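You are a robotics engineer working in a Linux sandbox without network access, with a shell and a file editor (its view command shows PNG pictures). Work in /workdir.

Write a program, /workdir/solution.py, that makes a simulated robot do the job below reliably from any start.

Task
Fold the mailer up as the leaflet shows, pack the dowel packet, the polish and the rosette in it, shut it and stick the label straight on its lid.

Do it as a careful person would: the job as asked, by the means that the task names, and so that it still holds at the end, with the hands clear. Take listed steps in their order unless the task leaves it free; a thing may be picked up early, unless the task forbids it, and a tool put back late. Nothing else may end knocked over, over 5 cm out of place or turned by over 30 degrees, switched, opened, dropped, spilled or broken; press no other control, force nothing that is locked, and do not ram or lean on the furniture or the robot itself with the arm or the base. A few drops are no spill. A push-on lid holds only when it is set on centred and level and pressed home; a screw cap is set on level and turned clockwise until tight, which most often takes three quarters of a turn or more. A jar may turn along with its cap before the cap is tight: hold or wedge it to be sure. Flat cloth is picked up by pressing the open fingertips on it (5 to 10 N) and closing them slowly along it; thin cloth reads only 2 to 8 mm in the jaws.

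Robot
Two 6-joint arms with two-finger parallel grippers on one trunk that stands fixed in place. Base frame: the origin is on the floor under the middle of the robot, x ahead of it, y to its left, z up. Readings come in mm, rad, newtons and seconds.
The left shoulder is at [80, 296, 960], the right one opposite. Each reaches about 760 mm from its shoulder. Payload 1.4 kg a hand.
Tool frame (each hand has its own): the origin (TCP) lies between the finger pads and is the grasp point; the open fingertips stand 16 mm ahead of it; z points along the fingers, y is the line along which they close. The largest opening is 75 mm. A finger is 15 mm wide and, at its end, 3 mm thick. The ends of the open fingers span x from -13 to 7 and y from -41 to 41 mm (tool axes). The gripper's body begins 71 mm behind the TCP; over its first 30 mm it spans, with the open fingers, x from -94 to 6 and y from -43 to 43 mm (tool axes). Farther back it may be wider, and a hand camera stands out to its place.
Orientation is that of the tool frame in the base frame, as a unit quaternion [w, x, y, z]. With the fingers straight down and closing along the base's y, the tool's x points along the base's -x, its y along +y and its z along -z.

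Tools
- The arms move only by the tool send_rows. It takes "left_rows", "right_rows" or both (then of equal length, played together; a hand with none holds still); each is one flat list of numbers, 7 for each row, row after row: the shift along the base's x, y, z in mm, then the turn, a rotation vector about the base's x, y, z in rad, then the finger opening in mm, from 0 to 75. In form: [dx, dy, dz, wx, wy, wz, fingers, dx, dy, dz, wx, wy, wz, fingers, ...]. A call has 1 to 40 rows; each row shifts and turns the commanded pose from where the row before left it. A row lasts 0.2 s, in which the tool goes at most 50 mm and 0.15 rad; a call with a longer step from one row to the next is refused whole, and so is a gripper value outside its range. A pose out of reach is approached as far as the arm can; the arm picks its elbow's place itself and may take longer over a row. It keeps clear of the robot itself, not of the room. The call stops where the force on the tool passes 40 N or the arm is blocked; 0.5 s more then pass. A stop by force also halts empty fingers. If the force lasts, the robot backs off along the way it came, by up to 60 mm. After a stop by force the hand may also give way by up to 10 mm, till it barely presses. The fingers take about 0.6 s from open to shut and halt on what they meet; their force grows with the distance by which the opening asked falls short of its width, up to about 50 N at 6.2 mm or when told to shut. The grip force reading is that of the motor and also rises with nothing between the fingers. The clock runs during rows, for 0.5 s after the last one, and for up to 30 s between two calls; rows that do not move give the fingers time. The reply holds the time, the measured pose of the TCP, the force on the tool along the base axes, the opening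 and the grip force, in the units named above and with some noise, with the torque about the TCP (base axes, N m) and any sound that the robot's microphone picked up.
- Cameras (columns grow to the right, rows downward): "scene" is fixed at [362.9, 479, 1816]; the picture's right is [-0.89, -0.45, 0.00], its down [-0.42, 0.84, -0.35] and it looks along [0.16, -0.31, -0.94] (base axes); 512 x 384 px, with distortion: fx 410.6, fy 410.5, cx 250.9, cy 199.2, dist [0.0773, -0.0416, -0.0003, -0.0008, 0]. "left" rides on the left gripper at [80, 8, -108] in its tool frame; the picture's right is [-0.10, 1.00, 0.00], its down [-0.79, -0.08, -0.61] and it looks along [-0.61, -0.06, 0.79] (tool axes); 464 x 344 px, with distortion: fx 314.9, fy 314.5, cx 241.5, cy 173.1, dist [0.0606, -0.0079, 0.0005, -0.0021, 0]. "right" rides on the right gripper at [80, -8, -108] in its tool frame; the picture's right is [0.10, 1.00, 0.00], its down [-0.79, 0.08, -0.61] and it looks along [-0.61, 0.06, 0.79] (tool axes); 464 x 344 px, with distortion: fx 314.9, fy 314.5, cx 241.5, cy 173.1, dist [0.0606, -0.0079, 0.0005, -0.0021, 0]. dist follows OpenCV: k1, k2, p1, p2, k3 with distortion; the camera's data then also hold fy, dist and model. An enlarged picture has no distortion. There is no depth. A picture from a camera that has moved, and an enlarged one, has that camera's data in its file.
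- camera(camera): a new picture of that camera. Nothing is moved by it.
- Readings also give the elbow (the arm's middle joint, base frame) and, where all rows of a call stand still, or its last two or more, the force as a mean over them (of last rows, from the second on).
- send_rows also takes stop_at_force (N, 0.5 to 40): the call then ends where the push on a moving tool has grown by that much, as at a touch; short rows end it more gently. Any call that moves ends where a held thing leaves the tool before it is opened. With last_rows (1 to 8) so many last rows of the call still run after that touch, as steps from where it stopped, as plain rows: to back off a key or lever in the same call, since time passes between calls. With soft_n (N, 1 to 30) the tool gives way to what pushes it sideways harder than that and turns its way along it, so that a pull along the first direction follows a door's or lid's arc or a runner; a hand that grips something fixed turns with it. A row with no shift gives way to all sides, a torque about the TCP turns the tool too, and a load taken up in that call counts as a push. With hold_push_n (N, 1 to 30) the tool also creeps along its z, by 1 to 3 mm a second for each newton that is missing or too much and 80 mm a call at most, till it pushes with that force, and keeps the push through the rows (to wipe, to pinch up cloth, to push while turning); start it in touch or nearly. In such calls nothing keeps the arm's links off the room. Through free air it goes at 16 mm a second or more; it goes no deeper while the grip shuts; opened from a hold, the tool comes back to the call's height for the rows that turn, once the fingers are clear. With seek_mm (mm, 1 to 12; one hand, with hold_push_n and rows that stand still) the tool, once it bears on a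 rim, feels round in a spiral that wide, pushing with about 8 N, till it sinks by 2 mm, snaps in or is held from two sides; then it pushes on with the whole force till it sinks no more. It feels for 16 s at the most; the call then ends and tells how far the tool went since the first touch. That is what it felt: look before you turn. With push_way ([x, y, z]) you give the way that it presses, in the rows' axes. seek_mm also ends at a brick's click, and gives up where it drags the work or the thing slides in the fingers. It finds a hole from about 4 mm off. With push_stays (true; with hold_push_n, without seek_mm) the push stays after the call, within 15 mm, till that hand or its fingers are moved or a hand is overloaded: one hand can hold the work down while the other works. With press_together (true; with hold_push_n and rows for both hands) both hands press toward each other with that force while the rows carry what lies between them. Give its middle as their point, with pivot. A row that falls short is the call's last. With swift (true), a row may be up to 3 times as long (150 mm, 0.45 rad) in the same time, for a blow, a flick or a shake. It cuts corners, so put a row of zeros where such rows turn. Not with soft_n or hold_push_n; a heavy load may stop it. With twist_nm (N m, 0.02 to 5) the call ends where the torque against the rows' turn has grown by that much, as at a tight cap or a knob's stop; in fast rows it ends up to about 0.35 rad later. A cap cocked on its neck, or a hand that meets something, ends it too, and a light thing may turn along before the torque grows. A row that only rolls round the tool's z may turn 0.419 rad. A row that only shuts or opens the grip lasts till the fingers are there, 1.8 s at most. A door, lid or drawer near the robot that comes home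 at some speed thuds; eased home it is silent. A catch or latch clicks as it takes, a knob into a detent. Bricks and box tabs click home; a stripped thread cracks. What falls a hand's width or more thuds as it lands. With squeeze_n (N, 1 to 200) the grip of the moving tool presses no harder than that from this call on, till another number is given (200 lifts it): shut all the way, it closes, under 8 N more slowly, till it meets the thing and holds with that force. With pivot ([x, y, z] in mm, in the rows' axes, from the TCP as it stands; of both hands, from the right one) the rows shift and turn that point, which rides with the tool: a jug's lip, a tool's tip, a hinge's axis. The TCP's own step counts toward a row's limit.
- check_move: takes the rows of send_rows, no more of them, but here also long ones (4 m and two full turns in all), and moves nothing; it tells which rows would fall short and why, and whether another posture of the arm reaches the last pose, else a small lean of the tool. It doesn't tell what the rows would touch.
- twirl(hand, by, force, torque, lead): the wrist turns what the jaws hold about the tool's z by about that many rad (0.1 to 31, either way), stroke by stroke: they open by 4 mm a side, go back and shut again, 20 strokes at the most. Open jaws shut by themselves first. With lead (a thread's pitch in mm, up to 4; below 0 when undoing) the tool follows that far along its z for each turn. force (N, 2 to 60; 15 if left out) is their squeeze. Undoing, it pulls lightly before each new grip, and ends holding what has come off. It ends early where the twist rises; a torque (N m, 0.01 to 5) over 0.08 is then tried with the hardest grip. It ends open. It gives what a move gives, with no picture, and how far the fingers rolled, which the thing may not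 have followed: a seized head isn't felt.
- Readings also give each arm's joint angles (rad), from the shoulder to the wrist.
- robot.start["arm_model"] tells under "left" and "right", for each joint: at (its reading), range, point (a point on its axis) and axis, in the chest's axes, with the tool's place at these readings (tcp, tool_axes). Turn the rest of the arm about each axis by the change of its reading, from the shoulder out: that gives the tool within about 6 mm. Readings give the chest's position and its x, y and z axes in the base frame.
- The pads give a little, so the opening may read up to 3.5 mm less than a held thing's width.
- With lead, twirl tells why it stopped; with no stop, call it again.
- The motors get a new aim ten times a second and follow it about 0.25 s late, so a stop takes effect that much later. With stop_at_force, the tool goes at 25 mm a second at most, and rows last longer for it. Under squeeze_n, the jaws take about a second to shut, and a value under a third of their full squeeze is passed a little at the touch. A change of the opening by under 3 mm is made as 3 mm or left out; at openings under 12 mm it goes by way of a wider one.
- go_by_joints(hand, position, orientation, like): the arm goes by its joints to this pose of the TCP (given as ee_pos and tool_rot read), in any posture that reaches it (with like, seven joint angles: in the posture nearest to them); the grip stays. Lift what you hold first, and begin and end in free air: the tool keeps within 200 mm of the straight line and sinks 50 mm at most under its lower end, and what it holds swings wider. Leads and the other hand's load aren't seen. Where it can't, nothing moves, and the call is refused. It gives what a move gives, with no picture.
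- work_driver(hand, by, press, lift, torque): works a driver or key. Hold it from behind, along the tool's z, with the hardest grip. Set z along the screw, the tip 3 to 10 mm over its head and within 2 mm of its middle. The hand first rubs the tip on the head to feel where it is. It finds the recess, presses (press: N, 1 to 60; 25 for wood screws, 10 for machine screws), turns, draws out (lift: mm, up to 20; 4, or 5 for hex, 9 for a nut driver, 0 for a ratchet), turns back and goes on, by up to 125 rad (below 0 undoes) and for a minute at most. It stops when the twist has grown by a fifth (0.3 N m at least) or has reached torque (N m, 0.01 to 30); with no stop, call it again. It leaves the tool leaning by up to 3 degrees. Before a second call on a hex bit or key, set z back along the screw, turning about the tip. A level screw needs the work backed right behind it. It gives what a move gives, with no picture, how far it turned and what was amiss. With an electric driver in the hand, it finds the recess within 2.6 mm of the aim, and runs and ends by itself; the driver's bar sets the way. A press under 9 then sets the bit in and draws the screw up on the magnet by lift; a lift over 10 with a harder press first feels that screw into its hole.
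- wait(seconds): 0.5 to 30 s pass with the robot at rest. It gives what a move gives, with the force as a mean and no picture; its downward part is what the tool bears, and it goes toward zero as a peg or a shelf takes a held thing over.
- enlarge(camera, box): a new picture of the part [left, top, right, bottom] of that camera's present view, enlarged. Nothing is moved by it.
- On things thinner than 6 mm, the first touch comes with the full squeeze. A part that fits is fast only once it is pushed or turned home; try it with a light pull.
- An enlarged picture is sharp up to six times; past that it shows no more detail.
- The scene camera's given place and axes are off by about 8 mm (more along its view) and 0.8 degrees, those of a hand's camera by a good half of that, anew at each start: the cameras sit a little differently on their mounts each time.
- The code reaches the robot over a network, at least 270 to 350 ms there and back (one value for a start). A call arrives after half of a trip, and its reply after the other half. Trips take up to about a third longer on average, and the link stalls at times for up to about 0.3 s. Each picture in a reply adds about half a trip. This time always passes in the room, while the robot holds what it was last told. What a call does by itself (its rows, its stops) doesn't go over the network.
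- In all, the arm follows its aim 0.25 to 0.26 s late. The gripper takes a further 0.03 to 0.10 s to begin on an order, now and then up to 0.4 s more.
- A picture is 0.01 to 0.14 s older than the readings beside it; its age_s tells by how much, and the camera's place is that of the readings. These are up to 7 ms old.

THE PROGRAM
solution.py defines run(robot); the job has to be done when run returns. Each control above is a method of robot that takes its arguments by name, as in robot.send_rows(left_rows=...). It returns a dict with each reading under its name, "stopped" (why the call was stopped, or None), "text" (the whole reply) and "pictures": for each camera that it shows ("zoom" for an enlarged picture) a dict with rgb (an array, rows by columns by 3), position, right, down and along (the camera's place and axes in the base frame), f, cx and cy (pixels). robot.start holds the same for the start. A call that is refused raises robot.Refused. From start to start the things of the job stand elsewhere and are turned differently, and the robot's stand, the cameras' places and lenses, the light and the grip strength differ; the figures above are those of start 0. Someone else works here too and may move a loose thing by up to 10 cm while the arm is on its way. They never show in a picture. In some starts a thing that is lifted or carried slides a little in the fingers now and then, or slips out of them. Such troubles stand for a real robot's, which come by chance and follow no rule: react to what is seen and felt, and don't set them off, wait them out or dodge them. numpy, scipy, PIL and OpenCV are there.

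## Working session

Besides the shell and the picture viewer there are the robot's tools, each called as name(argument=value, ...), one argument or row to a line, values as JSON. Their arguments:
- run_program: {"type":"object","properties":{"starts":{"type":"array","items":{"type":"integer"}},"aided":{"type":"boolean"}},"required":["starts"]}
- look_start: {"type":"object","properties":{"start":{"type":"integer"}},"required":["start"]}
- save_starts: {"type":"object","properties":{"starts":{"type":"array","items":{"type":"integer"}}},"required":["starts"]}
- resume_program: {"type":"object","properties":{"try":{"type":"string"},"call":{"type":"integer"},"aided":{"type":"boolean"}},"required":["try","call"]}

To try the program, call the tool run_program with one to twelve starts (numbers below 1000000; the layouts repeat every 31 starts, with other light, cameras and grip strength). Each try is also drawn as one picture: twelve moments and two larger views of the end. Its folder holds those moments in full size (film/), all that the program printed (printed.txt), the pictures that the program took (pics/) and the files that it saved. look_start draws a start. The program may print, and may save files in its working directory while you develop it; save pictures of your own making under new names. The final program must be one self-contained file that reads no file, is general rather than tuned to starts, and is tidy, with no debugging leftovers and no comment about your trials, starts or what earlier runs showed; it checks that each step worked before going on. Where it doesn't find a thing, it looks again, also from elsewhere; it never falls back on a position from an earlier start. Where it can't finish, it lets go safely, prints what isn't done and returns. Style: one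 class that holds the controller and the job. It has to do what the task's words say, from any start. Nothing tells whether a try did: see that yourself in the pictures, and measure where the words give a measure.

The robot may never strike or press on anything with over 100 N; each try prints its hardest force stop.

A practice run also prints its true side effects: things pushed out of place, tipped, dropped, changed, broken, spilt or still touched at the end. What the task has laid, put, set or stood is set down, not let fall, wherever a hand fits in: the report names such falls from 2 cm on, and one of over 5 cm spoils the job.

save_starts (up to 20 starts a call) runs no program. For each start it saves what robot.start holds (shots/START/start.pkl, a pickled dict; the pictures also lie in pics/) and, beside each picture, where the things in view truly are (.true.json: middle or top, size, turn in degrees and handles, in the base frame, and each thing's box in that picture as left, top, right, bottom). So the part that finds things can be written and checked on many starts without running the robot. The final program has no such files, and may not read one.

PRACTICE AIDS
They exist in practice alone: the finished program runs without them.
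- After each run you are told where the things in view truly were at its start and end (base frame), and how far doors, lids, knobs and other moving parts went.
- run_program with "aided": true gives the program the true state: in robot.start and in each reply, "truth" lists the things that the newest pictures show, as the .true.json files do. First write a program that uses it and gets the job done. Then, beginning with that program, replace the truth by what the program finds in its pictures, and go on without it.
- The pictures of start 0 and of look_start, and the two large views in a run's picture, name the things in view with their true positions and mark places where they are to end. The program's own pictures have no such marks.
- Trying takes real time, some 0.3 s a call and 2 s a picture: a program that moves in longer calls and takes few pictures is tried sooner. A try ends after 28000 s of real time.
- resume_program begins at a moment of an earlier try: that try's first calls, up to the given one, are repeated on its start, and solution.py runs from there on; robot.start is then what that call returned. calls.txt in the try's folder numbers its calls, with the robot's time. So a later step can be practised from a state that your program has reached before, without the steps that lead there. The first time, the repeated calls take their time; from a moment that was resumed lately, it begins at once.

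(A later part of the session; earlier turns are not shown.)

```bash
cd /workdir/dev; tail -n 12 src/10_head.py; sed -n 1,66p src/20_arm.py; cat src/30_vision.py
```

```text
        first[hit], distance[hit] = NAMES.index(name), far[hit]
    return first, distance


def box_frame(place):
    return turn(Z, place[2]), vec(place[0], place[1], TABLE)


class Failure(Exception):
    """A step that could not be done."""


class MailerJob:
    """The controller of both arms, and the job."""

    def __init__(self, robot):
        self.robot = robot
        self.now = robot.start
        self.lens = robot.start["pictures"]
        self.rng = np.random.default_rng(0)
        self.chain, self.mount, self.fix, self.apex = {}, {}, {}, {}
        self.aim, self.command, self.band, self.way, self.grip = {}, {}, {}, {}, {}
        self.scene_fix = np.zeros(6)
        self.sightings, self.adrift = [], set()
        self.place, self.angles = None, dict.fromkeys(NAMES[1:], 0.0)
        self.edge, self.end, self.clutter, self.things = 0.0, -1000.0, np.zeros((0, 3)), {}
        self.label, self.feeder = None, np.zeros((0, 3))
        self.map_room()
        for hand in SIDES:
            self.chain[hand] = self.read_chain(robot.start["arm_model"][hand])
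            self.fix[hand] = np.zeros(len(ARM_ERRORS))
            self.chain[hand]["zero"] += self.chain[hand]["at"] - self.solve(hand, *self.true_pose(
                hand, self.chain[hand]["at"])[:2])[0]
            self.fix[hand] = ARM_USUAL.copy()
            self.aim[hand], self.command[hand] = self.joints(hand), self.joints(hand)
            self.band[hand], self.way[hand] = np.array([-FRICTION, FRICTION]), np.zeros(6)
            self.grip[hand] = 75.0
            p, R = self.forward(hand, self.aim[hand])[:2]
            self.mount[hand] = R.T @ (self.lens[hand]["position"] - p), R.T @ camera_axes(self.lens[hand])

    # ---------------------------------------------------------------- kinematics

    def read_chain(self, model):
        lift = vec(*self.now["chest position"]).round(-1)
        axes, points = unit(np.array(model["axis"], float)[JOINTS]), np.array(model["point"])[JOINTS] + lift
        u, _, vt = np.linalg.svd(np.array(model["tool_axes"], float).T)
        tcp, wrist = np.array(model["tcp"]) + lift, points[4] + axes[4] * dot(points[5] - points[4], axes[4])
        foot = vec(*points[0, :2], points[1, 2])
        return dict(at=np.array(model["at"])[JOINTS], range=np.array(model["range"])[JOINTS], point=points, axis=axes,
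                    tcp=tcp, R=u @ vt, foot=foot, hand=(tcp - wrist) @ u @ vt + TIP, zero=np.zeros(6),
                    sign=np.where([1, 0, 0, 0, 1, 1], -np.sign(axes[0, 2]), 1),
                    bones=np.linalg.norm(np.diff([foot, *points[1:4], wrist], axis=0), axis=1))

    def forward(self, hand, q):
        """TCP pose by the motors' model, with the joints' points and axes."""
        c = self.chain[hand]
        R, t, points, axes = np.eye(3), np.zeros(3), [], []
        for point, axis, angle in zip(c["point"], c["axis"], q - c["at"]):
            points.append(R @ point + t)
            axes.append(R @ axis)
            R = R @ exp(axis * angle)
            t = points[-1] - R @ point
        return R @ c["tcp"] + t, R @ c["R"], np.array(points), np.array(axes)

    def true_pose(self, hand, q, fix=None):
        """Fingertip pose with the calibration applied, and its Jacobian."""
        fix = self.fix[hand] if fix is None else fix
        p, R, points, axes = self.forward(hand, q + fix[:6])
        lever = p + R @ vec(-40, 0, -120) - points[1:4]
        sag = fix[18:21] * (lever[:, 0] * axes[1:4, 1] - lever[:, 1] * axes[1:4, 0]) / 100
        move = sag @ cross(axes[1:4], p - points[1:4]) + fix[21:25] @ unit(np.diff(points[:5], axis=0))
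        tilt = exp(fix[9:12])
        R = tilt @ exp(sag @ axes[1:4]) @ R
        tip = tilt @ (p + move - MIDDLE) + MIDDLE + fix[6:9] + R @ TIP
        return tip, R, np.vstack([cross(axes, p + R @ TIP - points).T, axes.T])

    def solve(self, hand, tips, Rs):
        """Rough joint angles for many poses at once, and how far they keep from the joints' limits."""

    # ---------------------------------------------------------------- pictures

    def camera_pose(self, hand, q, fix=None):
        fix = self.fix[hand] if fix is None else fix
        tip, R, _ = self.true_pose(hand, q, fix)
        place, axes = self.mount[hand]
        return tip + R @ (place + fix[12:15] - TIP), R @ axes @ exp(fix[15:18])

    def scene_pose(self, fix=None):
        fix = self.scene_fix if fix is None else fix
        return self.lens["scene"]["position"] + fix[:3], camera_axes(self.lens["scene"]) @ exp(fix[3:])

    def look(self, hand=None, box=None):
        """A picture of a hand's camera or the scene's, with its calibrated pose and the parts that the robot hides."""
        name = hand or "scene"
        if box is None:
            pic = self.call("camera", camera=name)["pictures"][name]
        else:
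            pic = self.call("enlarge", camera=name, box=[int(v) for v in box])["pictures"]["zoom"]
        pic["hand"], pic["q"] = hand, hand and self.links(hand)
        pic["at"], pic["R"] = self.camera_pose(hand, pic["q"]) if hand else self.scene_pose()
        pic["hidden"] = self.robot_mask(pic)
        rgb = cv2.GaussianBlur(pic["rgb"].astype(np.float32), (0, 0), 0.7)
        pic["warmth"], pic["light"] = 1.25 * rgb[..., 0] - rgb[..., 2], 100 * np.log(rgb.mean(2) + 20)
        return pic

    def zoom(self, point, width):
        """An enlarged scene picture that spans about this many mm round a point."""
        lens, (at, R) = self.lens["scene"], self.scene_pose()
        size = np.array(lens["rgb"].shape[1::-1])
        half = size * np.clip(width * lens["f"] / np.linalg.norm(point - at) / size[0], 1 / 6, 1) / 2
        middle = np.clip(pixel((point - at) @ R, lens), half, size - half)
        return self.look(box=[*(middle - half), *(middle + half)])

    def robot_mask(self, pic):
        mask, own = np.zeros(pic["rgb"].shape[:2], np.uint8), pic["hand"]
        if own:
            fix, (place, axes) = self.fix[own], self.mount[own]
            profile = [(-8, 3, 17), (-28, 7, -11), (-53, 19, -41), (-92, 27, -58), (-92, 27, -65)]
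            for s, pair in product((1, -1), zip(profile, profile[1:])):
                corners = [(x, s * (self.width(own) / 2 + y), z) for back, thick, z in pair
                           for x in (6, back) for y in (0, thick)]
                uv = pixel((corners - place - fix[12:15]) @ axes @ exp(fix[15:18]), pic)
                cv2.fillConvexPoly(mask, cv2.convexHull(uv.astype(np.int32)), 1)
            mask[int(pic["cy"] + 0.37 * pic["f"]):] = 1
            mask = cv2.dilate(mask, disc(7 if own in self.apex else 15))
        for hand in SIDES.keys() - {own}:
            d = (self.balls(hand, self.links(hand), self.width(hand)) - pic["at"]) @ pic["R"]
            for point, radius in zip(d, RADII + 6):
                if point[2] > 0.5 * np.linalg.norm(point):
                    size = pic["f"] * radius * np.linalg.norm(point) / point[2] ** 2
                    cv2.circle(mask, tuple(int(v) for v in pixel(point, pic)), int(size), 1, -1)
        return mask

    def outline(self, pic, eye, R, frames):
        """The card's edges in view: panels, points, pixels, ways out in the picture, and whether no card is behind."""
        index, points, normals, faces = [], [], [], np.zeros((len(NAMES), 3))
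        for name, (axes, shift) in frames.items():
            rim, side = PANELS[name]["rim"], np.sign((eye - shift) @ axes[:, 2] - CARD / 2)
            index.append(np.full(len(rim), NAMES.index(name)))
            points.append((rim + side * CARD / 2 * Z) @ axes.T + shift)
            normals.append(PANELS[name]["normals"] @ axes.T)
            faces[NAMES.index(name)] = side * axes[:, 2]
        index, P, N = np.concatenate(index), np.concatenate(points), np.concatenate(normals)
        d = (P - eye) @ R
        uv = pixel(d, pic)
        k = (d[:, 2] > 30) & (dot(unit(eye - P), faces[index]) > 0.12) & (sample(pic["hidden"], uv, 1) == 0)
        index, P, N, d, uv = index[k], P[k], N[k], d[k], uv[k]
        inside = cast(eye, P - N - eye, frames)[0]
        behind, far = cast(eye, P + 1.2 * N - eye, frames)
        apart = (dot(faces[index], faces[behind]) < 0.9) | ((far - 1) * d[:, 2] > 8)
        k = (inside == index) & ((behind < 0) | apart & ((far - 1) * d[:, 2] > -4))
        along = pixel(d + 0.5 * cross(N, faces[index]) @ R, pic) - uv
        out = unit(along[:, ::-1] * [1, -1] + 1e-9)
        out *= np.sign(dot(pixel(d + 0.5 * N @ R, pic) - uv, out))[:, None]
        return index[k], P[k], uv[k], out[k], behind[k] < 0

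    def steps(self, pic, uv, out, bare, reach):
        """How strong an edge the picture shows at each offset across the expected ones."""
        offsets = np.arange(-reach - 1, reach + 1.01, 0.5)
        across = uv[:, None] + offsets[:, None] * out[:, None]
        warmth, light = sample(pic["warmth"], across, np.nan), sample(pic["light"], across, np.nan)
        step = np.where(bare[:, None], warmth[:, :-4] - warmth[:, 4:], 0.6 * np.abs(light[:, :-4] - light[:, 4:]))
        return offsets[2:-2], np.nan_to_num(step) * (sample(pic["hidden"], across[:, 2:-2], 1) == 0)

    def fit_edges(self, pic, camera, shift=(0, 0), hinges=None, reaches=(12, 8, 5, 3, 2, 2), without=()):
        """Fit the camera's pose, the mailer's place and some folds to a picture, each within its given spread."""
        hinges = hinges or {}
        spread = np.r_[np.repeat(camera, 3), shift[0], shift[0], shift[1], list(hinges.values())] + 1e-6
        x = np.zeros(len(spread))

        def state():
            place = self.place + x[6:9]
            angles = {**self.angles, **{name: self.angles[name] + a for name, a in zip(hinges, x[9:])}}
            M, origin = box_frame(place)
            return place, angles, (pic["at"] + pic["R"] @ x[:3] - origin) @ M, M.T @ pic["R"] @ exp(x[3:6])

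        for reach in reaches:
            place, angles, eye, R = state()
            frames = {name: frame for name, frame in panel_frames(angles).items()
                      if not set(PANELS[name]["chain"]) & set(without)}
            index, P, uv, out, bare = self.outline(pic, eye, R, frames)
            offsets, step = self.steps(pic, uv, out, bare, reach)
            j = np.argmax(step * np.exp(-0.5 * (offsets / reach) ** 2), 1).clip(1, len(offsets) - 2)
            a, b, c = (step[np.arange(len(j)), j + i] for i in (-1, 0, 1))
            found = b > np.where(bare, 10, 4)
            if found.sum() < 15:
                return None
            offset = offsets[j] + 0.5 * np.clip(0.5 * (a - c) / np.minimum(a - 2 * b + c, -1e-3), -1, 1)
            d = (P - eye) @ R
            moves = [-axis for axis in (X, Y, Z)] + [-cross(axis, d) for axis in (X, Y, Z)]
            moves += [*(box_frame(place)[0][:2] @ R), np.radians(cross(Z, P)) @ R]
            for name in hinges:
                (axes, t), rides = frames[name], np.array([name in PANELS[other]["chain"] for other in NAMES])
                swing = cross(axes @ PANELS[name]["axis"], P - axes @ PANELS[name]["hinge"] - t)
                moves.append(np.radians(swing) @ R * rides[index, None])
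            J = np.stack([dot(pixel(d + 1e-5 * move, pic) - uv, out) / 1e-5 for move in moves], 1)
            change = np.zeros(len(x))
            for _ in range(6):
                e = offset - J @ change
                w = found * np.where(bare, 0.25, 0.1) / (1 + (e / max(0.4, reach / 5)) ** 2) / max(0.5, reach / 3) ** 2
                H = J.T @ (J * w[:, None])
                change = np.linalg.solve(H + np.diag(spread ** -2), J.T @ (w * offset) - x * spread ** -2)
            x += change
        place, angles, eye, R = state()
        return dict(place=place, angles=angles, eye=eye, R=R, H=H, panel=index, bare=bare,
                    spread=np.sqrt(np.diag(np.linalg.inv(H + np.diag(spread ** -2)))),
                    hit=found & (np.abs(offset - J @ change) < np.maximum(1, 0.6 * pic["f"] / d[:, 2])))

    # ---------------------------------------------------------------- calibration

    def sight(self, pic):
        """Add a picture of the flat blank to the calibration's data."""
        fit = self.fit_edges(pic, (20, 0.08), reaches=(30, 20, 12, 8, 5, 3, 2, 2))
        if fit is None or fit["hit"].sum() < max(50, (0.7 if pic["hand"] else 0.4) * len(fit["hit"])):
            return False
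        slack = np.repeat((0.5, 0.002) if pic["hand"] else (0.1, 1e-4), 3)
        spread = np.linalg.inv(fit["H"][:6, :6] + np.diag(np.repeat((1e-3, 10.0), 3))) + np.diag(slack ** 2)
        self.sightings.append(dict(hand=pic["hand"], q=pic["q"], eye=fit["eye"], R=fit["R"],
                                   weight=np.linalg.cholesky(np.linalg.inv(spread)).T))
        return True

    def find_apexes(self, hand, pics):
        """The two fingertips' pixels, from pictures in which card lies behind them."""
        image = np.max([pic["warmth"] for pic in pics], 0)
        place, axes = self.mount[hand]
        found = []
        for s in (1, -1):
            point = vec(4, s * (self.width(hand) / 2 + 1.3), 16)
            u, v = pixel((point - place) @ axes, self.lens[hand]).astype(int)
            patch = cv2.resize(image[v - 30:v + 40, u - 30:u + 30], None, fx=4, fy=4, interpolation=cv2.INTER_CUBIC)
            dark = (patch < np.percentile(patch, [3, 60]).mean()).astype(np.uint8)
            _, labels, stats, _ = cv2.connectedComponentsWithStats(dark)
            ys, xs = np.nonzero(labels == 1 + np.argmax(stats[1:, cv2.CC_STAT_AREA]))
            top = ys < ys.min() + 10
            if ys.min() == 0 or np.ptp(xs[top]) > 50:
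                return
            found.append((point, vec(u - 30 + (xs[top].mean() + 0.5) / 4 - 0.5, v - 30 + ys.min() / 4 - 0.5)))
        self.apex[hand] = found

    def calibrate(self):
        """Fit both arms' errors, the cameras' mounts and the blank's place to all sightings."""
        n = len(ARM_ERRORS)
        scale = np.r_[ARM_ERRORS, ARM_ERRORS, [9.0] * 3, [0.012] * 3, 100, 100, 30]
        usual = np.r_[ARM_USUAL, ARM_USUAL, np.zeros(6), self.place]

        def split(y):
            x = usual + y * scale
            return {"left": x[:n], "right": x[n:2 * n]}, x[2 * n:-3], x[-3:]

        def misfit(y):
            fixes, scene_fix, place = split(y)
            (M, origin), out = box_frame(place), [y]
            for s in self.sightings:
                at, R = self.camera_pose(s["hand"], s["q"], fixes[s["hand"]]) if s["hand"] else self.scene_pose(scene_fix)
                e = s["weight"] @ np.r_[((at - origin) @ M - s["eye"]) @ s["R"], log(s["R"].T @ M.T @ R)]
                out.append(e / (1 + e @ e / 30) ** 0.25)
            for hand, found in self.apex.items():
                for point, uv in found:
                    d = (point - self.mount[hand][0] - fixes[hand][12:15]) @ self.mount[hand][1] @ exp(fixes[hand][15:18])
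                    out.append((pixel(d, self.lens[hand]) - uv) / 0.4)
            return np.concatenate(out)

        start = (np.r_[self.fix["left"], self.fix["right"], self.scene_fix, self.place] - usual) / scale
        fit = least_squares(misfit, start, max_nfev=8, xtol=1e-3, ftol=1e-3)
        self.fix, self.scene_fix, self.place = split(fit.x)
        return fit.cost

    def views(self, hand, target, spread, distances, count=4000):
        """Random postures whose camera looks at about a point: joint angles, camera places and axes."""
        place, axes = self.mount[hand]
        Rs = leaning(self.rng, 55, count)
        gaze = Rs @ axes @ unit(vec(0, -0.22, 1))
        eyes = target + self.rng.uniform(-spread, spread, (count, 3)) * [1, 1, 0]
        eyes -= gaze * self.rng.uniform(*distances, (count, 1))
        q, slack = self.solve(hand, eyes - Rs @ (place - TIP), Rs)
        k = np.flatnonzero((slack > 0.2) & (gaze[:, 2] < -0.5))
        k = k[self.gaps(self.balls(hand, q[k], self.grip[hand]), *self.surroundings(hand)).min(1) > 35]
        return q[k], eyes[k], Rs[k] @ axes

    def in_view(self, hand, points, eyes, Rs):
        """Which points fall into the part of the picture that is free of the fingers, for each of the views."""
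        lens = self.lens[hand]
        d = (points - eyes[:, None]) @ Rs
        uv = pixel(d, lens)
        return (d[..., 2] > 60) & (uv > 10).all(-1) & (uv < (2 * lens["cx"] - 20, 1.1 * lens["cy"])).all(-1)

    def survey(self, hand, count=10):
        """Photograph the flat blank from varied postures of this hand, and calibrate."""
        M, origin = box_frame(self.place)
        rim = np.concatenate([panel["rim"][::3] for panel in PANELS.values()]) @ M.T + origin
        q, eyes, Rs = self.views(hand, origin + M @ BALANCE, 90, (230, 400))
        seen = self.in_view(hand, rim, eyes, Rs) & (np.linalg.norm(rim - eyes[:, None], axis=-1) < 480)
        shares = seen.mean(1) * (Rs[:, 2, 2] < -0.6)
        k = np.flatnonzero(shares > min(0.3, 0.5 * shares.max()))[:8 * count]
        if len(k) < count:
            raise Failure(f"the {hand} camera cannot see the blank")
        q, scale, chosen = q[k], vec(2, 2, 1, 1, 1, 0.6), [np.argmax(shares[k])]
        while len(chosen) < count:
            chosen.append(np.argmax(cdist(q * scale, q[chosen] * scale).min(1)))
        pics, good = [], 0
        while chosen:
            nearest = min(chosen, key=lambda i: np.abs(q[i] - self.aim[hand]).max()) if pics else chosen[0]
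            chosen.remove(nearest)
            self.travel(hand, q[nearest], 75)
            pics.append(self.look(hand))
            good += self.sight(pics[-1])
            if len(pics) in (1, 3):
                self.calibrate()
        self.find_apexes(hand, pics)
        cost = self.calibrate()
        return good, cost
```

```bash
cd /workdir/dev; cat src/40_find.py src/45_inspect.py
```

```text
    # ---------------------------------------------------------------- finding things

    def tints(self, pic):
        """How much lighter, redder and yellower than the table each pixel is."""
        tone = np.log(cv2.GaussianBlur(pic["rgb"].astype(np.float32), (0, 0), 0.7) + 12)
        zone = GRID[::4, ::4]
        zone = zone[(np.abs(zone[..., 0] - max(self.edge, 330) - 170) < 160) & (np.abs(zone[..., 1] - 100) < 500)]
        uv = project(zone, pic)
        u, v = uv[(sample(pic["hidden"], uv, 1) == 0) & ((zone - pic["at"]) @ pic["R"][:, 2] > 50)].astype(int).T
        tones = tone[v, u] if len(u) > 20 else tone[pic["hidden"] == 0]
        r, g, b = np.moveaxis(tone - np.median(tones[tones.mean(1) <= np.percentile(tones.mean(1), 60)], 0), -1, 0)
        return (r + g + b) / 3, r - g, g - b

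    def find_blank(self, pic, yaws=range(-180, 180, 4)):
        """The mailer's place, by its shape among all that is coloured like card."""
        _, red, yellow = self.tints(pic)
        card = np.clip(np.minimum(red / 0.08, yellow / 0.12), 0, 1) - 0.5
        view = sample(card * (pic["hidden"] == 0), project(GRID, pic)).astype(np.float32)
        points, best = card_points(self.angles) - BALANCE, (-1, None)
        sight = (MIDDLE if self.place is None else box_frame(self.place)[1]) - pic["at"]
        for yaw in yaws:
            shape, turned = np.zeros((161, 161), np.uint8), points @ turn(Z, yaw).T
            shape[tuple(np.round(80 + (turned - np.outer(turned[:, 2], sight / sight[2]))[:, :2] / CELL).astype(int).T)] = 1
            shape = cv2.morphologyEx(shape, cv2.MORPH_CLOSE, disc(2))
            kernel = 2.5 * shape - 1.5 * cv2.dilate(shape, disc(5))
            scores = cv2.filter2D(view, -1, kernel / np.abs(kernel).sum(), borderType=cv2.BORDER_CONSTANT)
            if scores.max() > best[0]:
                middle = GRID.reshape(-1, 3)[scores.argmax()] - turn(Z, yaw) @ BALANCE
                best = scores.max(), vec(middle[0], middle[1], yaw)
        return best[1] if best[0] > 0.2 else None

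    def card_mask(self, pic):
        M, origin = box_frame(self.place)
        mask = np.zeros(pic["hidden"].shape, np.uint8)
        for name, (R, t) in panel_frames(self.angles).items():
            points = (PANELS[name]["rim"] @ R.T + t) @ M.T + origin
            points = points[(points - pic["at"]) @ pic["R"][:, 2] > 30]
            if len(points) > 2:
                cv2.fillConvexPoly(mask, hull(project(points, pic)).astype(np.int32), 1)
        return cv2.dilate(mask, disc(int(8 * pic["f"] / np.linalg.norm(origin - pic["at"])) + 1))

    def find_table(self, pic):
        """The table's front edge and its right end: the first long straight steps out from the blank."""
        light, red, yellow = self.tints(pic)
        plain = (np.hypot(red, yellow) < 0.2) & (pic["hidden"] == 0) & (self.card_mask(pic) == 0)
        view = sample(np.where(plain, light, np.nan), project(GRID, pic), np.nan)

        def first_step(rows, start):
            steps = np.ma.masked_invalid(rows[:-3] - rows[3:])
            sizes = np.where(steps.count(1) > 15, np.ma.median(np.abs(steps), 1).filled(0), 0)[:start]
            found = np.flatnonzero(sizes > 0.12)
            low = max(found[-1] - 5, 0) if len(found) else 0
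            return low + np.argmax(sizes[low:low + 6]) + 1.5

        M, origin = box_frame(self.place)
        row, column = ((origin + M @ BALANCE - GRID[0, 0])[:2] / CELL).astype(int)
        front = first_step(view[:, 110:320], row)
        end = first_step(view[int(front) + 5:int(front) + 130].T, column - 60)
        self.edge, self.end = GRID[0, 0, :2] + CELL * vec(front, end)

    def find_label(self, pic):
        """The label's middle and the heading of its free end, where the barcode is; None if it is not in view."""
        light, red, yellow = self.tints(pic)
        paper = (light > 0.55) & (np.hypot(red, yellow) < 0.2) & (pic["hidden"] == 0)
        best = (12, None)
        for contour in blobs(paper):
            points = hull(on_plane(hull(contour), pic, TABLE + FEEDER[2])[:, :2])
            middle, size, yaw = cv2.minAreaRect(points)
            misfit = np.linalg.norm(np.sort(size) - LABEL) + 50 * (1 - cv2.contourArea(points) / (np.prod(size) + 1))
            if misfit < best[0] and middle[0] > self.edge - 30:
                best = misfit, (vec(*middle, TABLE + FEEDER[2]), yaw + 90 * (size[0] < size[1]))
        if best[1] is None:
            return None
        middle, yaw = best[1]
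        strip = block(26 * X, (20, 36, 0))[:, :2]
        ends = [sample(light, project(np.c_[strip, 0 * strip[:, 0]] @ turn(Z, a).T + middle, pic)).mean()
                for a in (yaw, yaw + 180)]
        return middle, wrap(yaw + 180 * np.argmin(ends))

    def find_things(self, pic):
        """The things to pack that lie on the table in this picture, by their colours and outlines."""
        light, red, yellow = self.tints(pic)
        free = (pic["hidden"] == 0) & (self.card_mask(pic) == 0)
        found = {}
        for contour in blobs(((red + yellow > 0.16) | (light > 0.55)) & free):
            seen, inside = hull(contour), filled(light.shape, contour)
            middle = on_plane(np.argwhere(filled(light.shape, seen)).mean(0)[::-1], pic, TABLE + 9.5)
            coloured = inside & (red + yellow > 0.16)
            if not (self.edge < middle[0] < 850 and middle[1] > self.end and coloured.sum() > 0.3 * inside.sum()):
                continue
            hue = np.degrees(np.arctan2(yellow[coloured].mean(), red[coloured].mean()))
            white = (inside & (light > 0.8) & (red + yellow < 0.35)).sum() / inside.sum()
            name = "polish" if hue < 25 else "dowel packet" if hue > 66 or white > 0.15 else "rosette"
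            for yaw in range(0, 180, 3) if THINGS[name][1] else [0]:
                points = block(middle, THINGS[name], yaw)
                model = hull(project(points, pic))
                shared = cv2.intersectConvexConvex(seen, model)[0]
                match = shared / (cv2.contourArea(seen) + cv2.contourArea(model) - shared)
                if match > found.get(name, {}).get("match", 0.6):
                    found[name] = dict(match=match, middle=middle, yaw=yaw, points=points, hue=hue, white=white)
        return found

    def find_clutter(self, pic):
        """Points over all else that stands on the table; what is large may be as tall as its outline allows."""
        light, red, yellow = self.tints(pic)
        known = self.card_mask(pic) | pic["hidden"]
        for points in [thing["points"] for thing in self.things.values()] + [self.feeder] * (len(self.feeder) > 0):
            known |= cv2.dilate(filled(known.shape, hull(project(points, pic))).astype(np.uint8), disc(3))
        mask = (((np.hypot(red, yellow) > 0.15) | (light > 0.5)) & (known == 0)).astype(np.uint8)
        mask = cv2.morphologyEx(cv2.morphologyEx(mask, cv2.MORPH_CLOSE, disc(2)), cv2.MORPH_OPEN, disc(1))
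        view = (sample(mask, project(GRID, pic)) > 0) & (GRID[..., 0] > self.edge + 12) & (GRID[..., 1] > self.end + 12)
        points = [np.zeros((0, 3))]
        for contour in blobs(view):
            column = GRID[::3, ::3][cv2.dilate(filled(view.shape, contour).astype(np.uint8), disc(1))[::3, ::3] > 0]
            points += [column + 10 * Z, column + 25 * Z]
            for z in range(40, 400, 15) if len(column) > 80 else ():
                column = column[sample(cv2.dilate(mask, disc(3)), project(column + z * Z, pic), 1) > 0]
                points.append(column + z * Z)
        self.clutter = np.concatenate(points)
        self.map_room()

    def note_label(self, found):
        self.label = found
        self.feeder = block(found[0] - 43 * turn(Z, found[1]) @ X, FEEDER, found[1])
        self.feeder = np.r_[self.feeder, block(found[0], (*LABEL[::-1], 0), found[1]) + FEEDER[2] * Z]

    # ---------------------------------------------------------------- inspecting the folds

    def likeness(self, pic, angles):
        """How well the mailer, folded so, explains a picture's edges and its card-coloured parts."""
        M, origin = box_frame(self.place)
        eye, R, frames = (pic["at"] - origin) @ M, M.T @ pic["R"], panel_frames(angles)
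        if "card" not in pic:
            uv = np.argwhere(pic["hidden"][::6, ::6] == 0)[:, ::-1] * 6.0
            _, red, yellow = self.tints(pic)
            pic["card"] = rays(uv, pic), sample(np.clip(np.minimum(red / 0.08, yellow / 0.12), 0, 1), uv) - 0.5
        _, _, uv, out, bare = self.outline(pic, eye, R, frames)
        step = self.steps(pic, uv, out, bare, 2)[1].max(1)
        edges = np.clip(step / np.where(bare, 20, 10), 0, 1) - 0.55
        return edges.sum() + 0.6 * pic["card"][1][cast(eye, pic["card"][0] @ M, frames)[0] >= 0].sum()

    def viewpoints(self, names, hands):
        """Hands and postures from which these flaps show their angles well, the best first."""
        M, origin = box_frame(self.place)
        frames, groups = panel_frames(self.angles), {True: [], False: []}
        for name, (R, t) in frames.items():
            rim = PANELS[name]["rim"][::3] @ R.T + t
            groups[bool(set(PANELS[name]["chain"]) & set(names))].append(np.c_[rim, np.tile(R[:, 2], (len(rim), 1))])
        anchor = np.concatenate(groups[False])
        flaps, found = np.concatenate(groups[True] or [anchor]), []
        liking = (0, 1, 1, 0.3) if names else (0, 0.5, 0.9, 1)
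        for hand in hands:
            q, eyes, Rs = self.views(hand, origin + M @ flaps[:, :3].mean(0), 40, (250, 430), 2000)
            eyes, Rs = (eyes - origin) @ M, M.T @ Rs
            sights = flaps[:, :3] - eyes[:, None]
            facing = np.abs(dot(unit(sights), flaps[:, 3:]))
            worth = self.in_view(hand, flaps[:, :3], eyes, Rs) * np.interp(facing, (0.2, 0.4, 0.75, 1), liking)
            worth *= np.interp(np.linalg.norm(sights, axis=-1), (250, 500), (1, 0.4))
            worth *= (0.3 + np.minimum(self.in_view(hand, anchor[:, :3], eyes, Rs).mean(1), 0.7))[:, None]
            other = self.balls(OTHER[hand], self.links(OTHER[hand]), self.width(OTHER[hand]))
            for i in np.argsort(-worth.mean(1))[:25]:
                lines = (eyes[i] + np.multiply.outer(np.linspace(0.2, 1, 9), sights[i])) @ M.T + origin
                clear = (cdist(lines.reshape(-1, 3), other) > RADII + 10).all(1).reshape(9, -1).all(0)
                clear &= cast(eyes[i], sights[i], frames)[1] > 0.96
                found.append(((worth[i] * clear).mean() - 0.03 * np.abs(q[i] - self.aim[hand]).max(), hand, q[i]))
        return [view[1:] for view in sorted(found, key=lambda view: -view[0])]

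    def inspect(self, guesses=({},), hands=SIDES):
        """Look at the mailer with a hand's camera; take its place, and its folds from the likeliest of the guesses."""
        names, tried = list(guesses[0]), []
        for hand, q in self.viewpoints(names, hands):
            if len(tried) == 4 or any(hand == h and np.abs(q - done).max() < 0.4 for h, done in tried):
                continue
            try:
                self.travel(hand, q)
            except Failure:
                continue
            tried.append((hand, q))
            if self.judge(self.look(hand), guesses):
                return
            if len(tried) == 2:
                self.find_again()
        raise Failure("the mailer cannot be made out")

    def judge(self, pic, guesses):
        before, names = (self.place, self.angles), list(guesses[0])
        loose = {name: 1.5 for name, angle in self.angles.items() if abs(angle) > 3}
        fit = self.fit_edges(pic, (0.4, 0.002), (6, 2), reaches=(20, 12, 8, 5, 3, 2), without=names)
        if fit is not None and fit["hit"].mean() > 0.4:
            self.place = fit["place"]
        self.angles = max(({**self.angles, **guess} for guess in guesses), key=lambda angles: self.likeness(pic, angles))
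        fit = self.fit_edges(pic, (0.4, 0.002), (3, 1), {**loose, **dict.fromkeys(names, 6)}, reaches=(8, 5, 3, 2, 2))
        if fit is not None:
            flaps = np.isin(fit["panel"], [i for i, n in enumerate(NAMES) if set(PANELS[n]["chain"]) & set(names)])
            self.note("judge", fit["hit"].mean() * 100, len(fit["hit"]), fit["hit"][flaps].sum(), flaps.sum())
            if fit["hit"].mean() > 0.55 and (not names or fit["hit"][flaps].sum() > max(8, 0.5 * flaps.sum())):
                self.place, self.angles = fit["place"], fit["angles"]
                return True
        self.place, self.angles = before
        return False

    def find_again(self):
        """Search the scene picture for the mailer, which is not where it was."""
        self.park(*SIDES)
        pic, start = self.zoom(box_frame(self.place)[1], 800), self.place
        found = self.find_blank(pic, np.arange(-40, 41, 4) + start[2])
        if found is not None:
            self.place = found
            fit = self.fit_edges(pic, (0, 0), (15, 5))
            self.place = fit["place"] if fit is not None and fit["hit"].mean() > 0.4 else start
```

```bash
cd /workdir/dev; cat src/50_plan.py src/60_fold.py src/70_do.py
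```

```text
    # ---------------------------------------------------------------- planning

    def lay_out(self, angles, script, choices, spots=()):
        """All the ways of a piece of work, one for each (drawback, settings), and all holds for the other hand.

        Spots are (x, y, z, drawback) where the card may be held down."""
        ways = [script(*settings) for _, *settings in choices]
        cards = [card_points({**angles, **s["folds"]}) for s in ways[0]]
        work = dict(settings=choices, ways=ways, cards=[cKDTree(card) for card in cards], holds=None,
                    cost=np.array([choice[0] for choice in choices], float),
                    **{key: np.array([[s[key] for s in way] for way in ways], float) for key in ("tip", "R", "opening")})
        if len(spots):
            rng = np.random.default_rng(1)
            Rs = leaning(rng, 58, 2500)
            lean = np.degrees(np.arccos(-Rs[:, 2, 2]))
            spots = np.array(spots, float)[rng.integers(len(spots), size=len(Rs))]
            spots[:, 2] += [sole(R) for R in Rs]
            holds = dict(tip=np.stack([spots[:, :3], spots[:, :3] + 10 * Z - 35 * Rs[..., 2]], 1),
                         R=np.stack([Rs, Rs], 1), opening=np.zeros((len(Rs), 2)), cost=lean / 12 + spots[:, 3])
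            swept = cKDTree(np.unique(np.concatenate(cards).round(), axis=0))
            balls = holds["tip"][:, :, None] + (HAND[:, :3] @ Rs.transpose(0, 2, 1))[:, None]
            gap = swept.query(balls, distance_upper_bound=80)[0] - CARD / 2 + TOUCH[:len(HAND)] - HAND[:, 4]
            work["holds"] = {key: value[gap.min((1, 2)) > 4][:300] for key, value in holds.items()}
            work["holds"]["cards"] = [swept, swept]
        return work

    def rate(self, hand, options, place):
        """The options that this hand can do at a place: their numbers, their room to spare and the arm's balls."""
        M, origin = box_frame(place)
        q, slack = self.solve(hand, origin + options["tip"] @ M.T, M @ options["R"])
        k = np.flatnonzero(slack.min(1) > 0.07)
        balls = self.balls(hand, q[k], options["opening"][k])
        spare = 80 * slack[k].min(1)
        for i, card in enumerate(options["cards"]):
            spare = np.minimum(spare, self.gaps(balls[:, i], card, place, touch=TOUCH).min(1))
        return k[spare > 3], spare[spare > 3], balls[spare > 3]

    def choose(self, work, place, hands=SIDES):
        """The best hand, way and hold for a piece of work at a place, or None."""
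        holds, best, (M, origin) = work["holds"], None, box_frame(place)
        for hand in hands:
            k, spare, balls = self.rate(hand, work, place)
            if len(k) and holds:
                j, free, others = self.rate(OTHER[hand], holds, place)
                free = np.minimum(free, origin[0] + holds["tip"][j, 0] @ M[0] - self.edge - 5)
                if not len(j):
                    continue
                first = np.argsort(holds["cost"][j] - np.minimum(free, 15))[:120]
                j, free, others = j[first], free[first], others[first]
            for i in np.argsort(work["cost"][k] - np.minimum(spare, 15))[:8]:
                plan = dict(settings=work["settings"][k[i]], hand=hand, way=work["ways"][k[i]], hold=None,
                            score=min(spare[i], 15) - work["cost"][k[i]])
                if best and plan["score"] < best["score"]:
                    break
                if holds:
                    path = balls[i]
                    apart = cdist(others[:, 0].reshape(-1, 3), path.reshape(-1, 3)) - np.tile(RADII, len(path))
                    apart = np.minimum((apart.min(1).reshape(len(j), -1) - RADII).min(1) - 10, free)
                    scores = np.where(apart > 3, np.minimum(apart, 15) - 15 - holds["cost"][j], -np.inf)
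                    plan["hold"] = holds["tip"][j[scores.argmax()]], holds["R"][j[scores.argmax()], 0]
                    plan["score"] += scores.max()
                if plan["score"] > (best["score"] if best else -np.inf):
                    best = plan
        return best

    def handles(self):
        """Grips by which the mailer can be slid: the spread fingers in the flat front wall's notch, or that wall."""
        if self.angles["front wall"] < 30:
            tip = vec(0, -104, 0)
            return [stop(tip, turn(Y, lean) @ pusher(X, 0, tilt, flip), 14) for flip in SIDES.values()
                    for tilt, lean in ((-3, 0), (-15, 0), (-3, 6), (-3, -6))]
        return [stop(vec(x, -51.6, 36), turn(Y, lean) @ pusher(Y, 0, 0, flip), 24) for flip in SIDES.values()
                for x, lean in ((-30, 0), (30, 25), (-30, -25))]

    def routes(self):
        """All places to which the mailer can be slid, what that costs, and a function that gives the legs there."""
        axes = [self.place[i] + step * np.arange(np.floor((low - self.place[i]) / step), (high - self.place[i]) / step + 1)
                for i, (low, high, step) in enumerate([(self.edge - 20, 580, 15), (-130, 440, 15)])]
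        axes.append(self.place[2] + 7.5 * np.arange(48))
        cells = np.stack(np.meshgrid(*axes, indexing="ij"), -1)
        shape, cells = cells.shape[:3], cells.reshape(-1, 3)
        start = np.abs(cells - self.place).sum(1).argmin()
        Ms, origins = Rotation.from_euler("z", cells[:, 2:], degrees=True).as_matrix(), cells * [1, 1, 0] + TABLE * Z

        card = card_points(self.angles)
        balance = Ms[:, 0] @ card.mean(0) + origins[:, 0] - self.edge
        clearance = np.minimum(balance - 20, 30)
        rim = np.concatenate([PANELS[name]["rim"] @ R.T + t for name, (R, t) in panel_frames(self.angles).items()])
        for point in rim[np.unique(np.round(rim / 20), axis=0, return_index=True)[1]]:
            points = Ms @ point + origins
            clearance = np.minimum(clearance, self.clearance(points) - 3)
        valid = np.flatnonzero(clearance >= min(10, clearance[start] - 2))

        modes, edges = list(product(SIDES, self.handles())), []
        size, number = len(cells), np.arange(len(cells)).reshape(shape)
        for m, (hand, grip) in enumerate(modes, 1):
            q, slack = self.solve(hand, origins[valid] + Ms[valid] @ grip["tip"], Ms[valid] @ grip["R"])
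            k = slack > 0.05
            k[k] = self.gaps(self.balls(hand, q[k], grip["opening"]), touch=TOUCH).min(1) > 5
            usable = np.zeros(size, bool)
            usable[valid[k]] = True
            here = valid[k]
            edges += [(here, here + m * size, np.full(len(here), 300.0 + m % 4 * 10)), (here + m * size, here, np.ones(len(here)))]
            for step in product((-1, 0, 1), repeat=3):
                there = np.roll(number, step, (0, 1, 2)).ravel()[here]
                ok = usable[there] & (np.abs(cells[there] - cells[here])[:, :2].max(1) < 16) & any(step)
                weight = np.linalg.norm(np.multiply(step, (15, 15, 20))) * (1 + (30 - clearance[there[ok]]) / 10)
                edges.append((here[ok] + m * size, there[ok] + m * size, weight))
        a, b, weight = (np.concatenate(part) for part in zip(*edges))
        cost, previous = dijkstra(csr_matrix((weight, (a, b)), ((len(modes) + 1) * size,) * 2), indices=start,
                                  return_predecessors=True)
        k = np.flatnonzero(np.isfinite(cost[:size]) & (clearance > 14) & (balance > 50))

        def first_leg(i):
            nodes = [k[i]]
            while nodes[0] != start:
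                nodes.insert(0, previous[nodes[0]])
            nodes = np.array(nodes[1:])
            end = np.flatnonzero(nodes < size)[0]
            path = cells[nodes[:end] % size]
            path[:, 2] = np.unwrap(path[:, 2], period=360)
            return *modes[nodes[0] // size - 1], path, end == len(nodes) - 1

        return cells[k], cost[k] + 15 * (30 - clearance[k]), first_leg

    def best_place(self, works, places, costs):
        """The number of the place that suits the first piece of work and as many of the next as can be."""
        pool = self.rng.permutation(len(places))[:2500]
        Ms = Rotation.from_euler("z", places[pool, 2:], degrees=True).as_matrix()
        origins, ease, going = places[pool] * [1, 1, 0] + TABLE * Z, -costs[pool] / 1500, np.ones(len(pool), bool)
        for work in works:
            few, best = self.rng.permutation(len(work["ways"]))[:40], np.zeros(len(pool))
            tips, Rs = work["tip"][few, 1::3], work["R"][few, 1::3]
            for hand in SIDES:
                slack = self.solve(hand, origins[going, None, None] + np.einsum("pij,wsj->pwsi", Ms[going], tips),
                                   Ms[going, None, None] @ Rs)[1].min(2)
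                best[going] = np.maximum(best[going], np.clip(slack - 0.05, 0, 0.2).sum(1))
            going &= best > 0
            ease += going * (2 + np.minimum(best, 2) / 2)
        tried, best = [], (0, None)
        for i in pool[np.argsort(-ease)]:
            if len(tried) >= (40 if best[0] > 50 * len(works) else 120):
                break
            if any(np.abs(np.r_[places[i, :2] - p[:2], 3 * wrap(places[i, 2] - p[2])]).max() < 25 for p in tried):
                continue
            tried.append(places[i])
            total = -costs[i] / 150
            for n, work in enumerate(works):
                plan = total + 75 * (len(works) - n) > best[0] and self.choose(work, places[i])
                if not plan:
                    break
                total += 60 + plan["score"]
            if total > best[0]:
                best = total, i
        self.note("best", best[0], len(works), len(tried))
        return best[1]

    # ---------------------------------------------------------------- the ways of the fingers

    @staticmethod
    def base_spots(xs=(-60, -30, 0, 30, 60), ys=(-25, 0, 25)):
        return [(x, y, CARD, np.hypot(x, y) / 30) for x, y in product(xs, ys)]

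    @staticmethod
    def side_spots(angles):
        """Where the side walls can be held down: flat on the table, or on their tops once they are rolled."""
        return [(s * x, y, z, drawback) for side, s in SIDES.items() for y in (-30, 0, 30) for x, z, drawback, ready in
                [(120, CARD, 2, angles[f"{side} outer wall"] < 4), (175, CARD, 3, angles[f"{side} outer wall"] < 4),
                 (89.7, 56, 0, angles[f"{side} inner wall"] > 80)] if ready]

    def scoop_work(self, angles, name):
        """The pad of an open finger catches the far edge of a row of flat panels and lifts them round a crease."""
        panel = PANELS[name]
        push, reach = -panel["out"], ROWS[name][1]

        def script(across, lean, flip):
            R = pusher(push, 5, lean, flip)
            hinge = (panel["hinge"] + across * panel["axis"] + flip * 35 * R[:, 1]) * [1, 1, 0] + sole(R, 70) * Z
            way = [stop(hinge - (reach + 5) * push + height * Z, R, 70) for height in (40, 0)]
            for angle in np.linspace(0, 40, 6):
                tipped = turn(panel["axis"], angle)
                force = tipped @ (5 * push + (angle > 0) * panel["moment"] / reach * Z)
                way.append(stop(hinge - reach * tipped @ push, R, 70, {name: angle}, force))
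            return way

        choices = [(abs(lean) / 8, *rest, lean, flip) for *rest, lean, flip in
                   product((-27, 27), (-24, -12, 0, 12, 24), (1, -1))]
        return self.lay_out(angles, script, choices, self.base_spots())

    def notch_work(self, angles):
        """The fingers spread in the front wall's notch and lift the wall."""
        hinge = PANELS["front wall"]["hinge"]

        def script(share, lean, flip):
            R = turn(Y, lean) @ pusher(X, 0, -2, flip)
            way = [stop(vec(0, -104, height), R) for height in (40, 0)]
            for angle in np.linspace(0, 34, 5):
                tipped = turn(X, -angle)
                grip = hinge + tipped @ (-46 * Y)
                held = turn(X, -share * angle)
                way.append(stop(grip + held @ vec(0, -6.4, -1.5), held @ R, 16, {"front wall": angle},
                                tipped @ Z * min(angle / 8, 1) * PANELS["front wall"]["moment"] / 46))
            return way

        choices = [(10 * (0.8 - share) + abs(lean) / 2, share, lean, flip)
                   for share, lean, flip in product((0.8, 0.5, 0.25), (-6, 0, 6), (1, -1))]
        return self.lay_out(angles, script, choices, self.base_spots(ys=(-15, 0)))

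    @staticmethod
    def swing_way(angles, name, top, across, tilts, lean, flip):
        """The shut fingers go under the end of a raised row of panels and push it round its first crease."""
        panel, rest, (face, reach) = PANELS[name], angles[name], ROWS[name]
        point, way = (panel["hinge"] + across * panel["axis"] + (reach - 13) * panel["out"]) * [1, 1, 0], []
        for angle in rest + (top - rest) * np.linspace(0, 1, 11) ** 1.2:
            R = pusher(-panel["out"], np.interp(angle, (45, 130), tilts), lean, flip)
            tip, normal = touching({**angles, name: angle}, face, point, R, 0)
            tip[2] = max(tip[2], 1.5 + sole(R))
            way.append(stop(tip, R, 0, {name: angle}, normal * spring(name, rest, angle) / (reach - 10)))
        first = way[0]
        outside = first["tip"] + np.interp(rest, (15, 60), (26, 14)) * panel["out"] + 14 * max(-cos(rest), 0) * Z
        return [stop(outside + 45 * Z + 8 * panel["out"], first["R"]), stop(outside, first["R"])] + way

    def swing_work(self, angles, name, top):
        spots = self.base_spots(ys=(-5, 10, 24)) if top < 130 else self.side_spots(angles)
        choices = [(abs(lean) / 10 + abs(tilts[0] - 45) / 5, across, tilts, lean, flip) for across, tilts, lean, flip in
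                   product((-35, 35), ((45, 45), (45, 20), (35, 0)), (-35, -15, 0, 15, 35), (1, -1))]
        return self.lay_out(angles, lambda *settings: self.swing_way(angles, name, top, *settings), choices, spots)

    def pinch_work(self, angles, name, top):
        """One finger sweeps an ear or a wing round, and the two then pinch it toward the panel that it hangs on."""
        panel, rest = PANELS[name], angles[name]
        axes, shift = panel_frames(angles)[panel["parent"]]
        out, inward = axes @ panel["out"], axes[:, 2]
        up = cross(out, inward) * np.sign(cross(out, inward)[2])
        root = vec(panel["hinge"][0], {"front wall": -74, "back wall": 74, "lid": 150}[panel["parent"]], 0)

        def script(reach, slope, lean, flip):
            point, way = root + reach * panel["out"], []
            for angle in np.r_[np.linspace(min(rest, 100), 125, 7), (125 + top) / 2, top]:
                R = tool_axes(-out * cos(slope) - up * sin(slope), flip * inward)
                R = turn(cross(up, inward), np.interp(angle, (70, 125), (0, lean))) @ R
                pad, normal = touching({**angles, name: angle}, name, point, R, flip)
                other = touching(angles, panel["parent"], (pad - shift) @ axes * [1, 1, 0], R, -flip)[0]
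                opening = (pad - other) @ inward / abs(R[:, 1] @ inward) + np.interp(angle, (0, 90, 125), (45, 12, 0))
                force = normal * spring(name, rest, angle) / reach * (angle <= 125)
                way.append(stop(pad - flip * opening / 2 * R[:, 1], R, opening, {name: angle}, force))
            first = way[0]
            outside = first["tip"] + 12 * (out * sin(rest) - inward * cos(rest))
            return [stop(outside - back * first["R"][:, 2], first["R"], first["opening"]) for back in (55, 0)] + way

        choices = [((29 - reach) / 2 + abs(slope - 45) / 15 + lean / 6, reach, slope, lean, flip)
                   for reach, slope, lean, flip in product((29, 22), (30, 40, 45, 55, 70), (0, 12), (1, -1))]
        return self.lay_out(angles, script, choices, self.base_spots() + self.side_spots(angles))

    def tuck_work(self, angles, top):
        """The jaws grip the tuck by a corner and turn it about its crease."""
        def script(side, slant, flip):
            R = tool_axes(vec(-side * sin(slant), -cos(slant), 0), flip * Z)
            tip, way = vec(side * 48, 222, CARD / 2), []
            for angle in np.linspace(angles["tuck"], top, 7):
                frames = panel_frames({**angles, "tuck": angle})
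                way.append(stop(frames["tuck"][0] @ tip + frames["tuck"][1], frames["tuck"][0] @ R, 0, {"tuck": angle}))
            first = way[0]
            return [stop(first["tip"] - back * first["R"][:, 2], first["R"], 36) for back in (60, 0)] + way

        choices = [(abs(slant - 60) / 15, side, slant, flip)
                   for side, slant, flip in product((1, -1), (30, 45, 60, 70, 80), (1, -1))]
        return self.lay_out(angles, script, choices, self.base_spots() + self.side_spots(angles))

    def roll_work(self, angles, side):
        """The fingers raise a side wall, push its inner part over and down, and pinch the double wall together."""
        s, (outer, top, inner) = SIDES[side], (f"{side} {part}" for part in ("outer wall", "wall top", "inner wall"))
        push = -s * X

        def script(across, tilt, lean, flip):
            way = self.swing_way(angles, outer, 88, across, (tilt, -20), lean, flip)
            way = way[:3] + way[3::2]
            point, rolled = vec(s * 189, way[-1]["tip"][1], 0), angles[top] + angles[inner]
            for angle in np.linspace(min(rolled, 100), 125, 6):
                folds = {outer: 90, top: min(angle, 90), inner: max(angle - 90, 0)}
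                R = pusher(push, 12, lean, flip)
                pad, normal = touching({**angles, **folds}, inner, point, R, flip)
                opening = np.interp(angle, (0, 90, 125), (40, 56, 44))
                way.append(stop(pad - flip * opening / 2 * R[:, 1], R, opening, folds,
                                normal * spring(top, rolled / 2, max(angle, rolled + 5)) / 38))
            for angle, opening, x, z in ((60, 30, 81, 20), (90, 14, 89, 17)):
                way.append(stop(vec(s * x, point[1], z), pusher(push, 0, lean, flip), opening, {**folds, inner: angle}))
            return way

        choices = [(abs(lean) / 10 + (45 - tilt) / 5, s * y, tilt, lean, flip) for y, tilt, lean, flip in
                   product((-12, 0, 12), (45, 35), (-30, -15, 0, 15, 30), (1, -1))]
        return self.lay_out(angles, script, choices, self.base_spots(-s * vec(20, 40, 60)))

    # ---------------------------------------------------------------- working on the card

    def at(self, tip, R=None, opening=None, force=None, **_):
        """A stop for a move, from its values in the box's frame."""
        M, origin = box_frame(self.place)
        pushes = force is not None and force.any()
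        return origin + M @ tip, None if R is None else M @ R, opening, M @ force if pushes else None

    def tip(self, hand):
        M, origin = box_frame(self.place)
        return (self.pose(hand)[0] - origin) @ M

    def touch_down(self, hand, tip):
        """Lower the fingers till they bear on what lies at about this place; tells how much higher they are."""
        for height in (7, 2):
            self.move(hand, self.at(tip + height * Z), step=10, exact=0.8)
        self.move(hand, self.at(tip, force=-3 * Z), self.at(tip, force=-5 * Z), rest=1)
        self.st(hand, "touch")
        return (self.tip(hand)[2] - tip[2]) * Z

    def hold_down(self, hand, hold, force=12.0):
        (tip, above), R = hold
        self.go(hand, *self.at(above, R, 0)[:3])
        self.move(hand, self.at(tip + 5 * Z), step=10, exact=1.5)
        self.move(hand, self.at(tip), *(self.at(tip, force=-share * force * Z) for share in (0.3, 0.6, 1)), step=4, rest=1)

    def lift_off(self, hand, hold):
        tip, above = hold[0]
        self.move(hand, self.at(tip + 4 * Z), self.at(above), step=8)

    def follow(self, hand, way, most=3.0):
        """Go along a way stop by stop, adding up to so much to the planned push to stay on it."""
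        extra = 0 * Z
        for s in way + way[-1:]:
            if self.move(hand, self.at(**{**s, "force": s["force"] + extra}), step=7, rest=1)["stopped"]:
                break
            self.st(hand, f"{[round(a) for a in s['folds'].values()]} plan {s['force'].round(1)} extra {extra.round(1)}")
            J = box_frame(self.place)[0].T @ self.true_pose(hand, self.aim[hand])[2][:3]
            extra = extra + 0.7 * np.linalg.solve(J / STIFFNESS @ J.T + 0.3 * np.eye(3), s["tip"] - self.tip(hand))
            extra *= min(1, most / np.linalg.norm(extra))

    def swing(self, hand, way):
        self.move(hand, self.at(**way[1]), step=10, exact=1)
        self.follow(hand, way[2:])
        self.peek()
        self.move(hand, *(self.at(**{**s, "force": None}) for s in way[-2::-1]))

    def scoop(self, hand, way):
        lift = self.touch_down(hand, way[1]["tip"])
        way = [{**s, "tip": s["tip"] + lift} for s in way]
        self.move(hand, self.at(way[2]["tip"], force=1.3 * way[2]["force"] - 3 * Z), step=3, rest=2)
        self.st(hand, "loaded")
        self.move(hand, *(self.at(**s) for s in way[2:]), step=5, rest=2)
        self.st(hand, "up")
        self.peek()
        self.move(hand, self.at(way[-1]["tip"]), self.at(way[-1]["tip"] - 25 * unit(way[2]["force"])), step=8)

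    def take_notch(self, hand, tip, opening):
        """Slide the shut fingers into the flat front wall's notch and spread them; tells how much higher they are."""
        lift = self.touch_down(hand, tip - 3 * Y)
        self.move(hand, self.at(tip + lift + 2 * Y, force=vec(0, 1.5, -3)), step=2, rest=1)
        self.st(hand, "in")
        self.move(hand, self.at(tip + lift + Y, None, opening, -3 * Z), step=1.5, rest=3)
        self.st(hand, "spread")
        return lift

    def lift_by_notch(self, hand, way):
        lift = self.take_notch(hand, way[1]["tip"], way[2]["opening"])
        way = [{**s, "tip": s["tip"] + lift} for s in way]
        self.follow(hand, way[3:])
        self.peek()
        self.move(hand, self.at(way[-1]["tip"], opening=0), self.at(way[-1]["tip"] + vec(0, -25, 25)), step=5)

    def carry_out(self, plan, action):
        """One hand holds the card down while the other works."""
        hand, hold = plan["hand"], plan["hold"]
        self.note("plan", hand, plan["settings"], plan["score"], hold[0][0], hold[1][:, 2], hold[1][:, 0])
        self.park(hand)
        self.hold_down(OTHER[hand], hold)
        self.st(OTHER[hand], "hold")
        self.go(hand, *self.at(**plan["way"][0])[:3])
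        action(hand, plan["way"])
        self.lift_off(OTHER[hand], hold)

    def slide(self, hand, grip, path):
        """Take the mailer by a handle and slide it through a row of places."""
        self.park(OTHER[hand])
        tip, R = grip["tip"], grip["R"]
        self.go(hand, *self.at(tip + 45 * Z, R, 0)[:3])
        tip = tip + self.take_notch(hand, tip, 18)
        path = uniform_filter1d(np.r_[path[:1], path, path[-1:]], 3, axis=0, mode="nearest")
        for first in range(1, len(path), 2):
            if self.width(hand) > 16.5:
                break
            stops = []
            for self.place in path[first:first + 2]:
                stops.append(self.at(tip, R, force=-2 * Z))
            self.move(hand, *stops, step=10, rest=1)
            self.st(hand, "slid")
        M, origin = box_frame(self.place)
        self.place = self.place + M @ (self.tip(hand) - tip) * [1, 1, 0]
        self.move(hand, self.at(tip, None, 0, -2 * Z), self.at(tip + 45 * Z), step=6)
```

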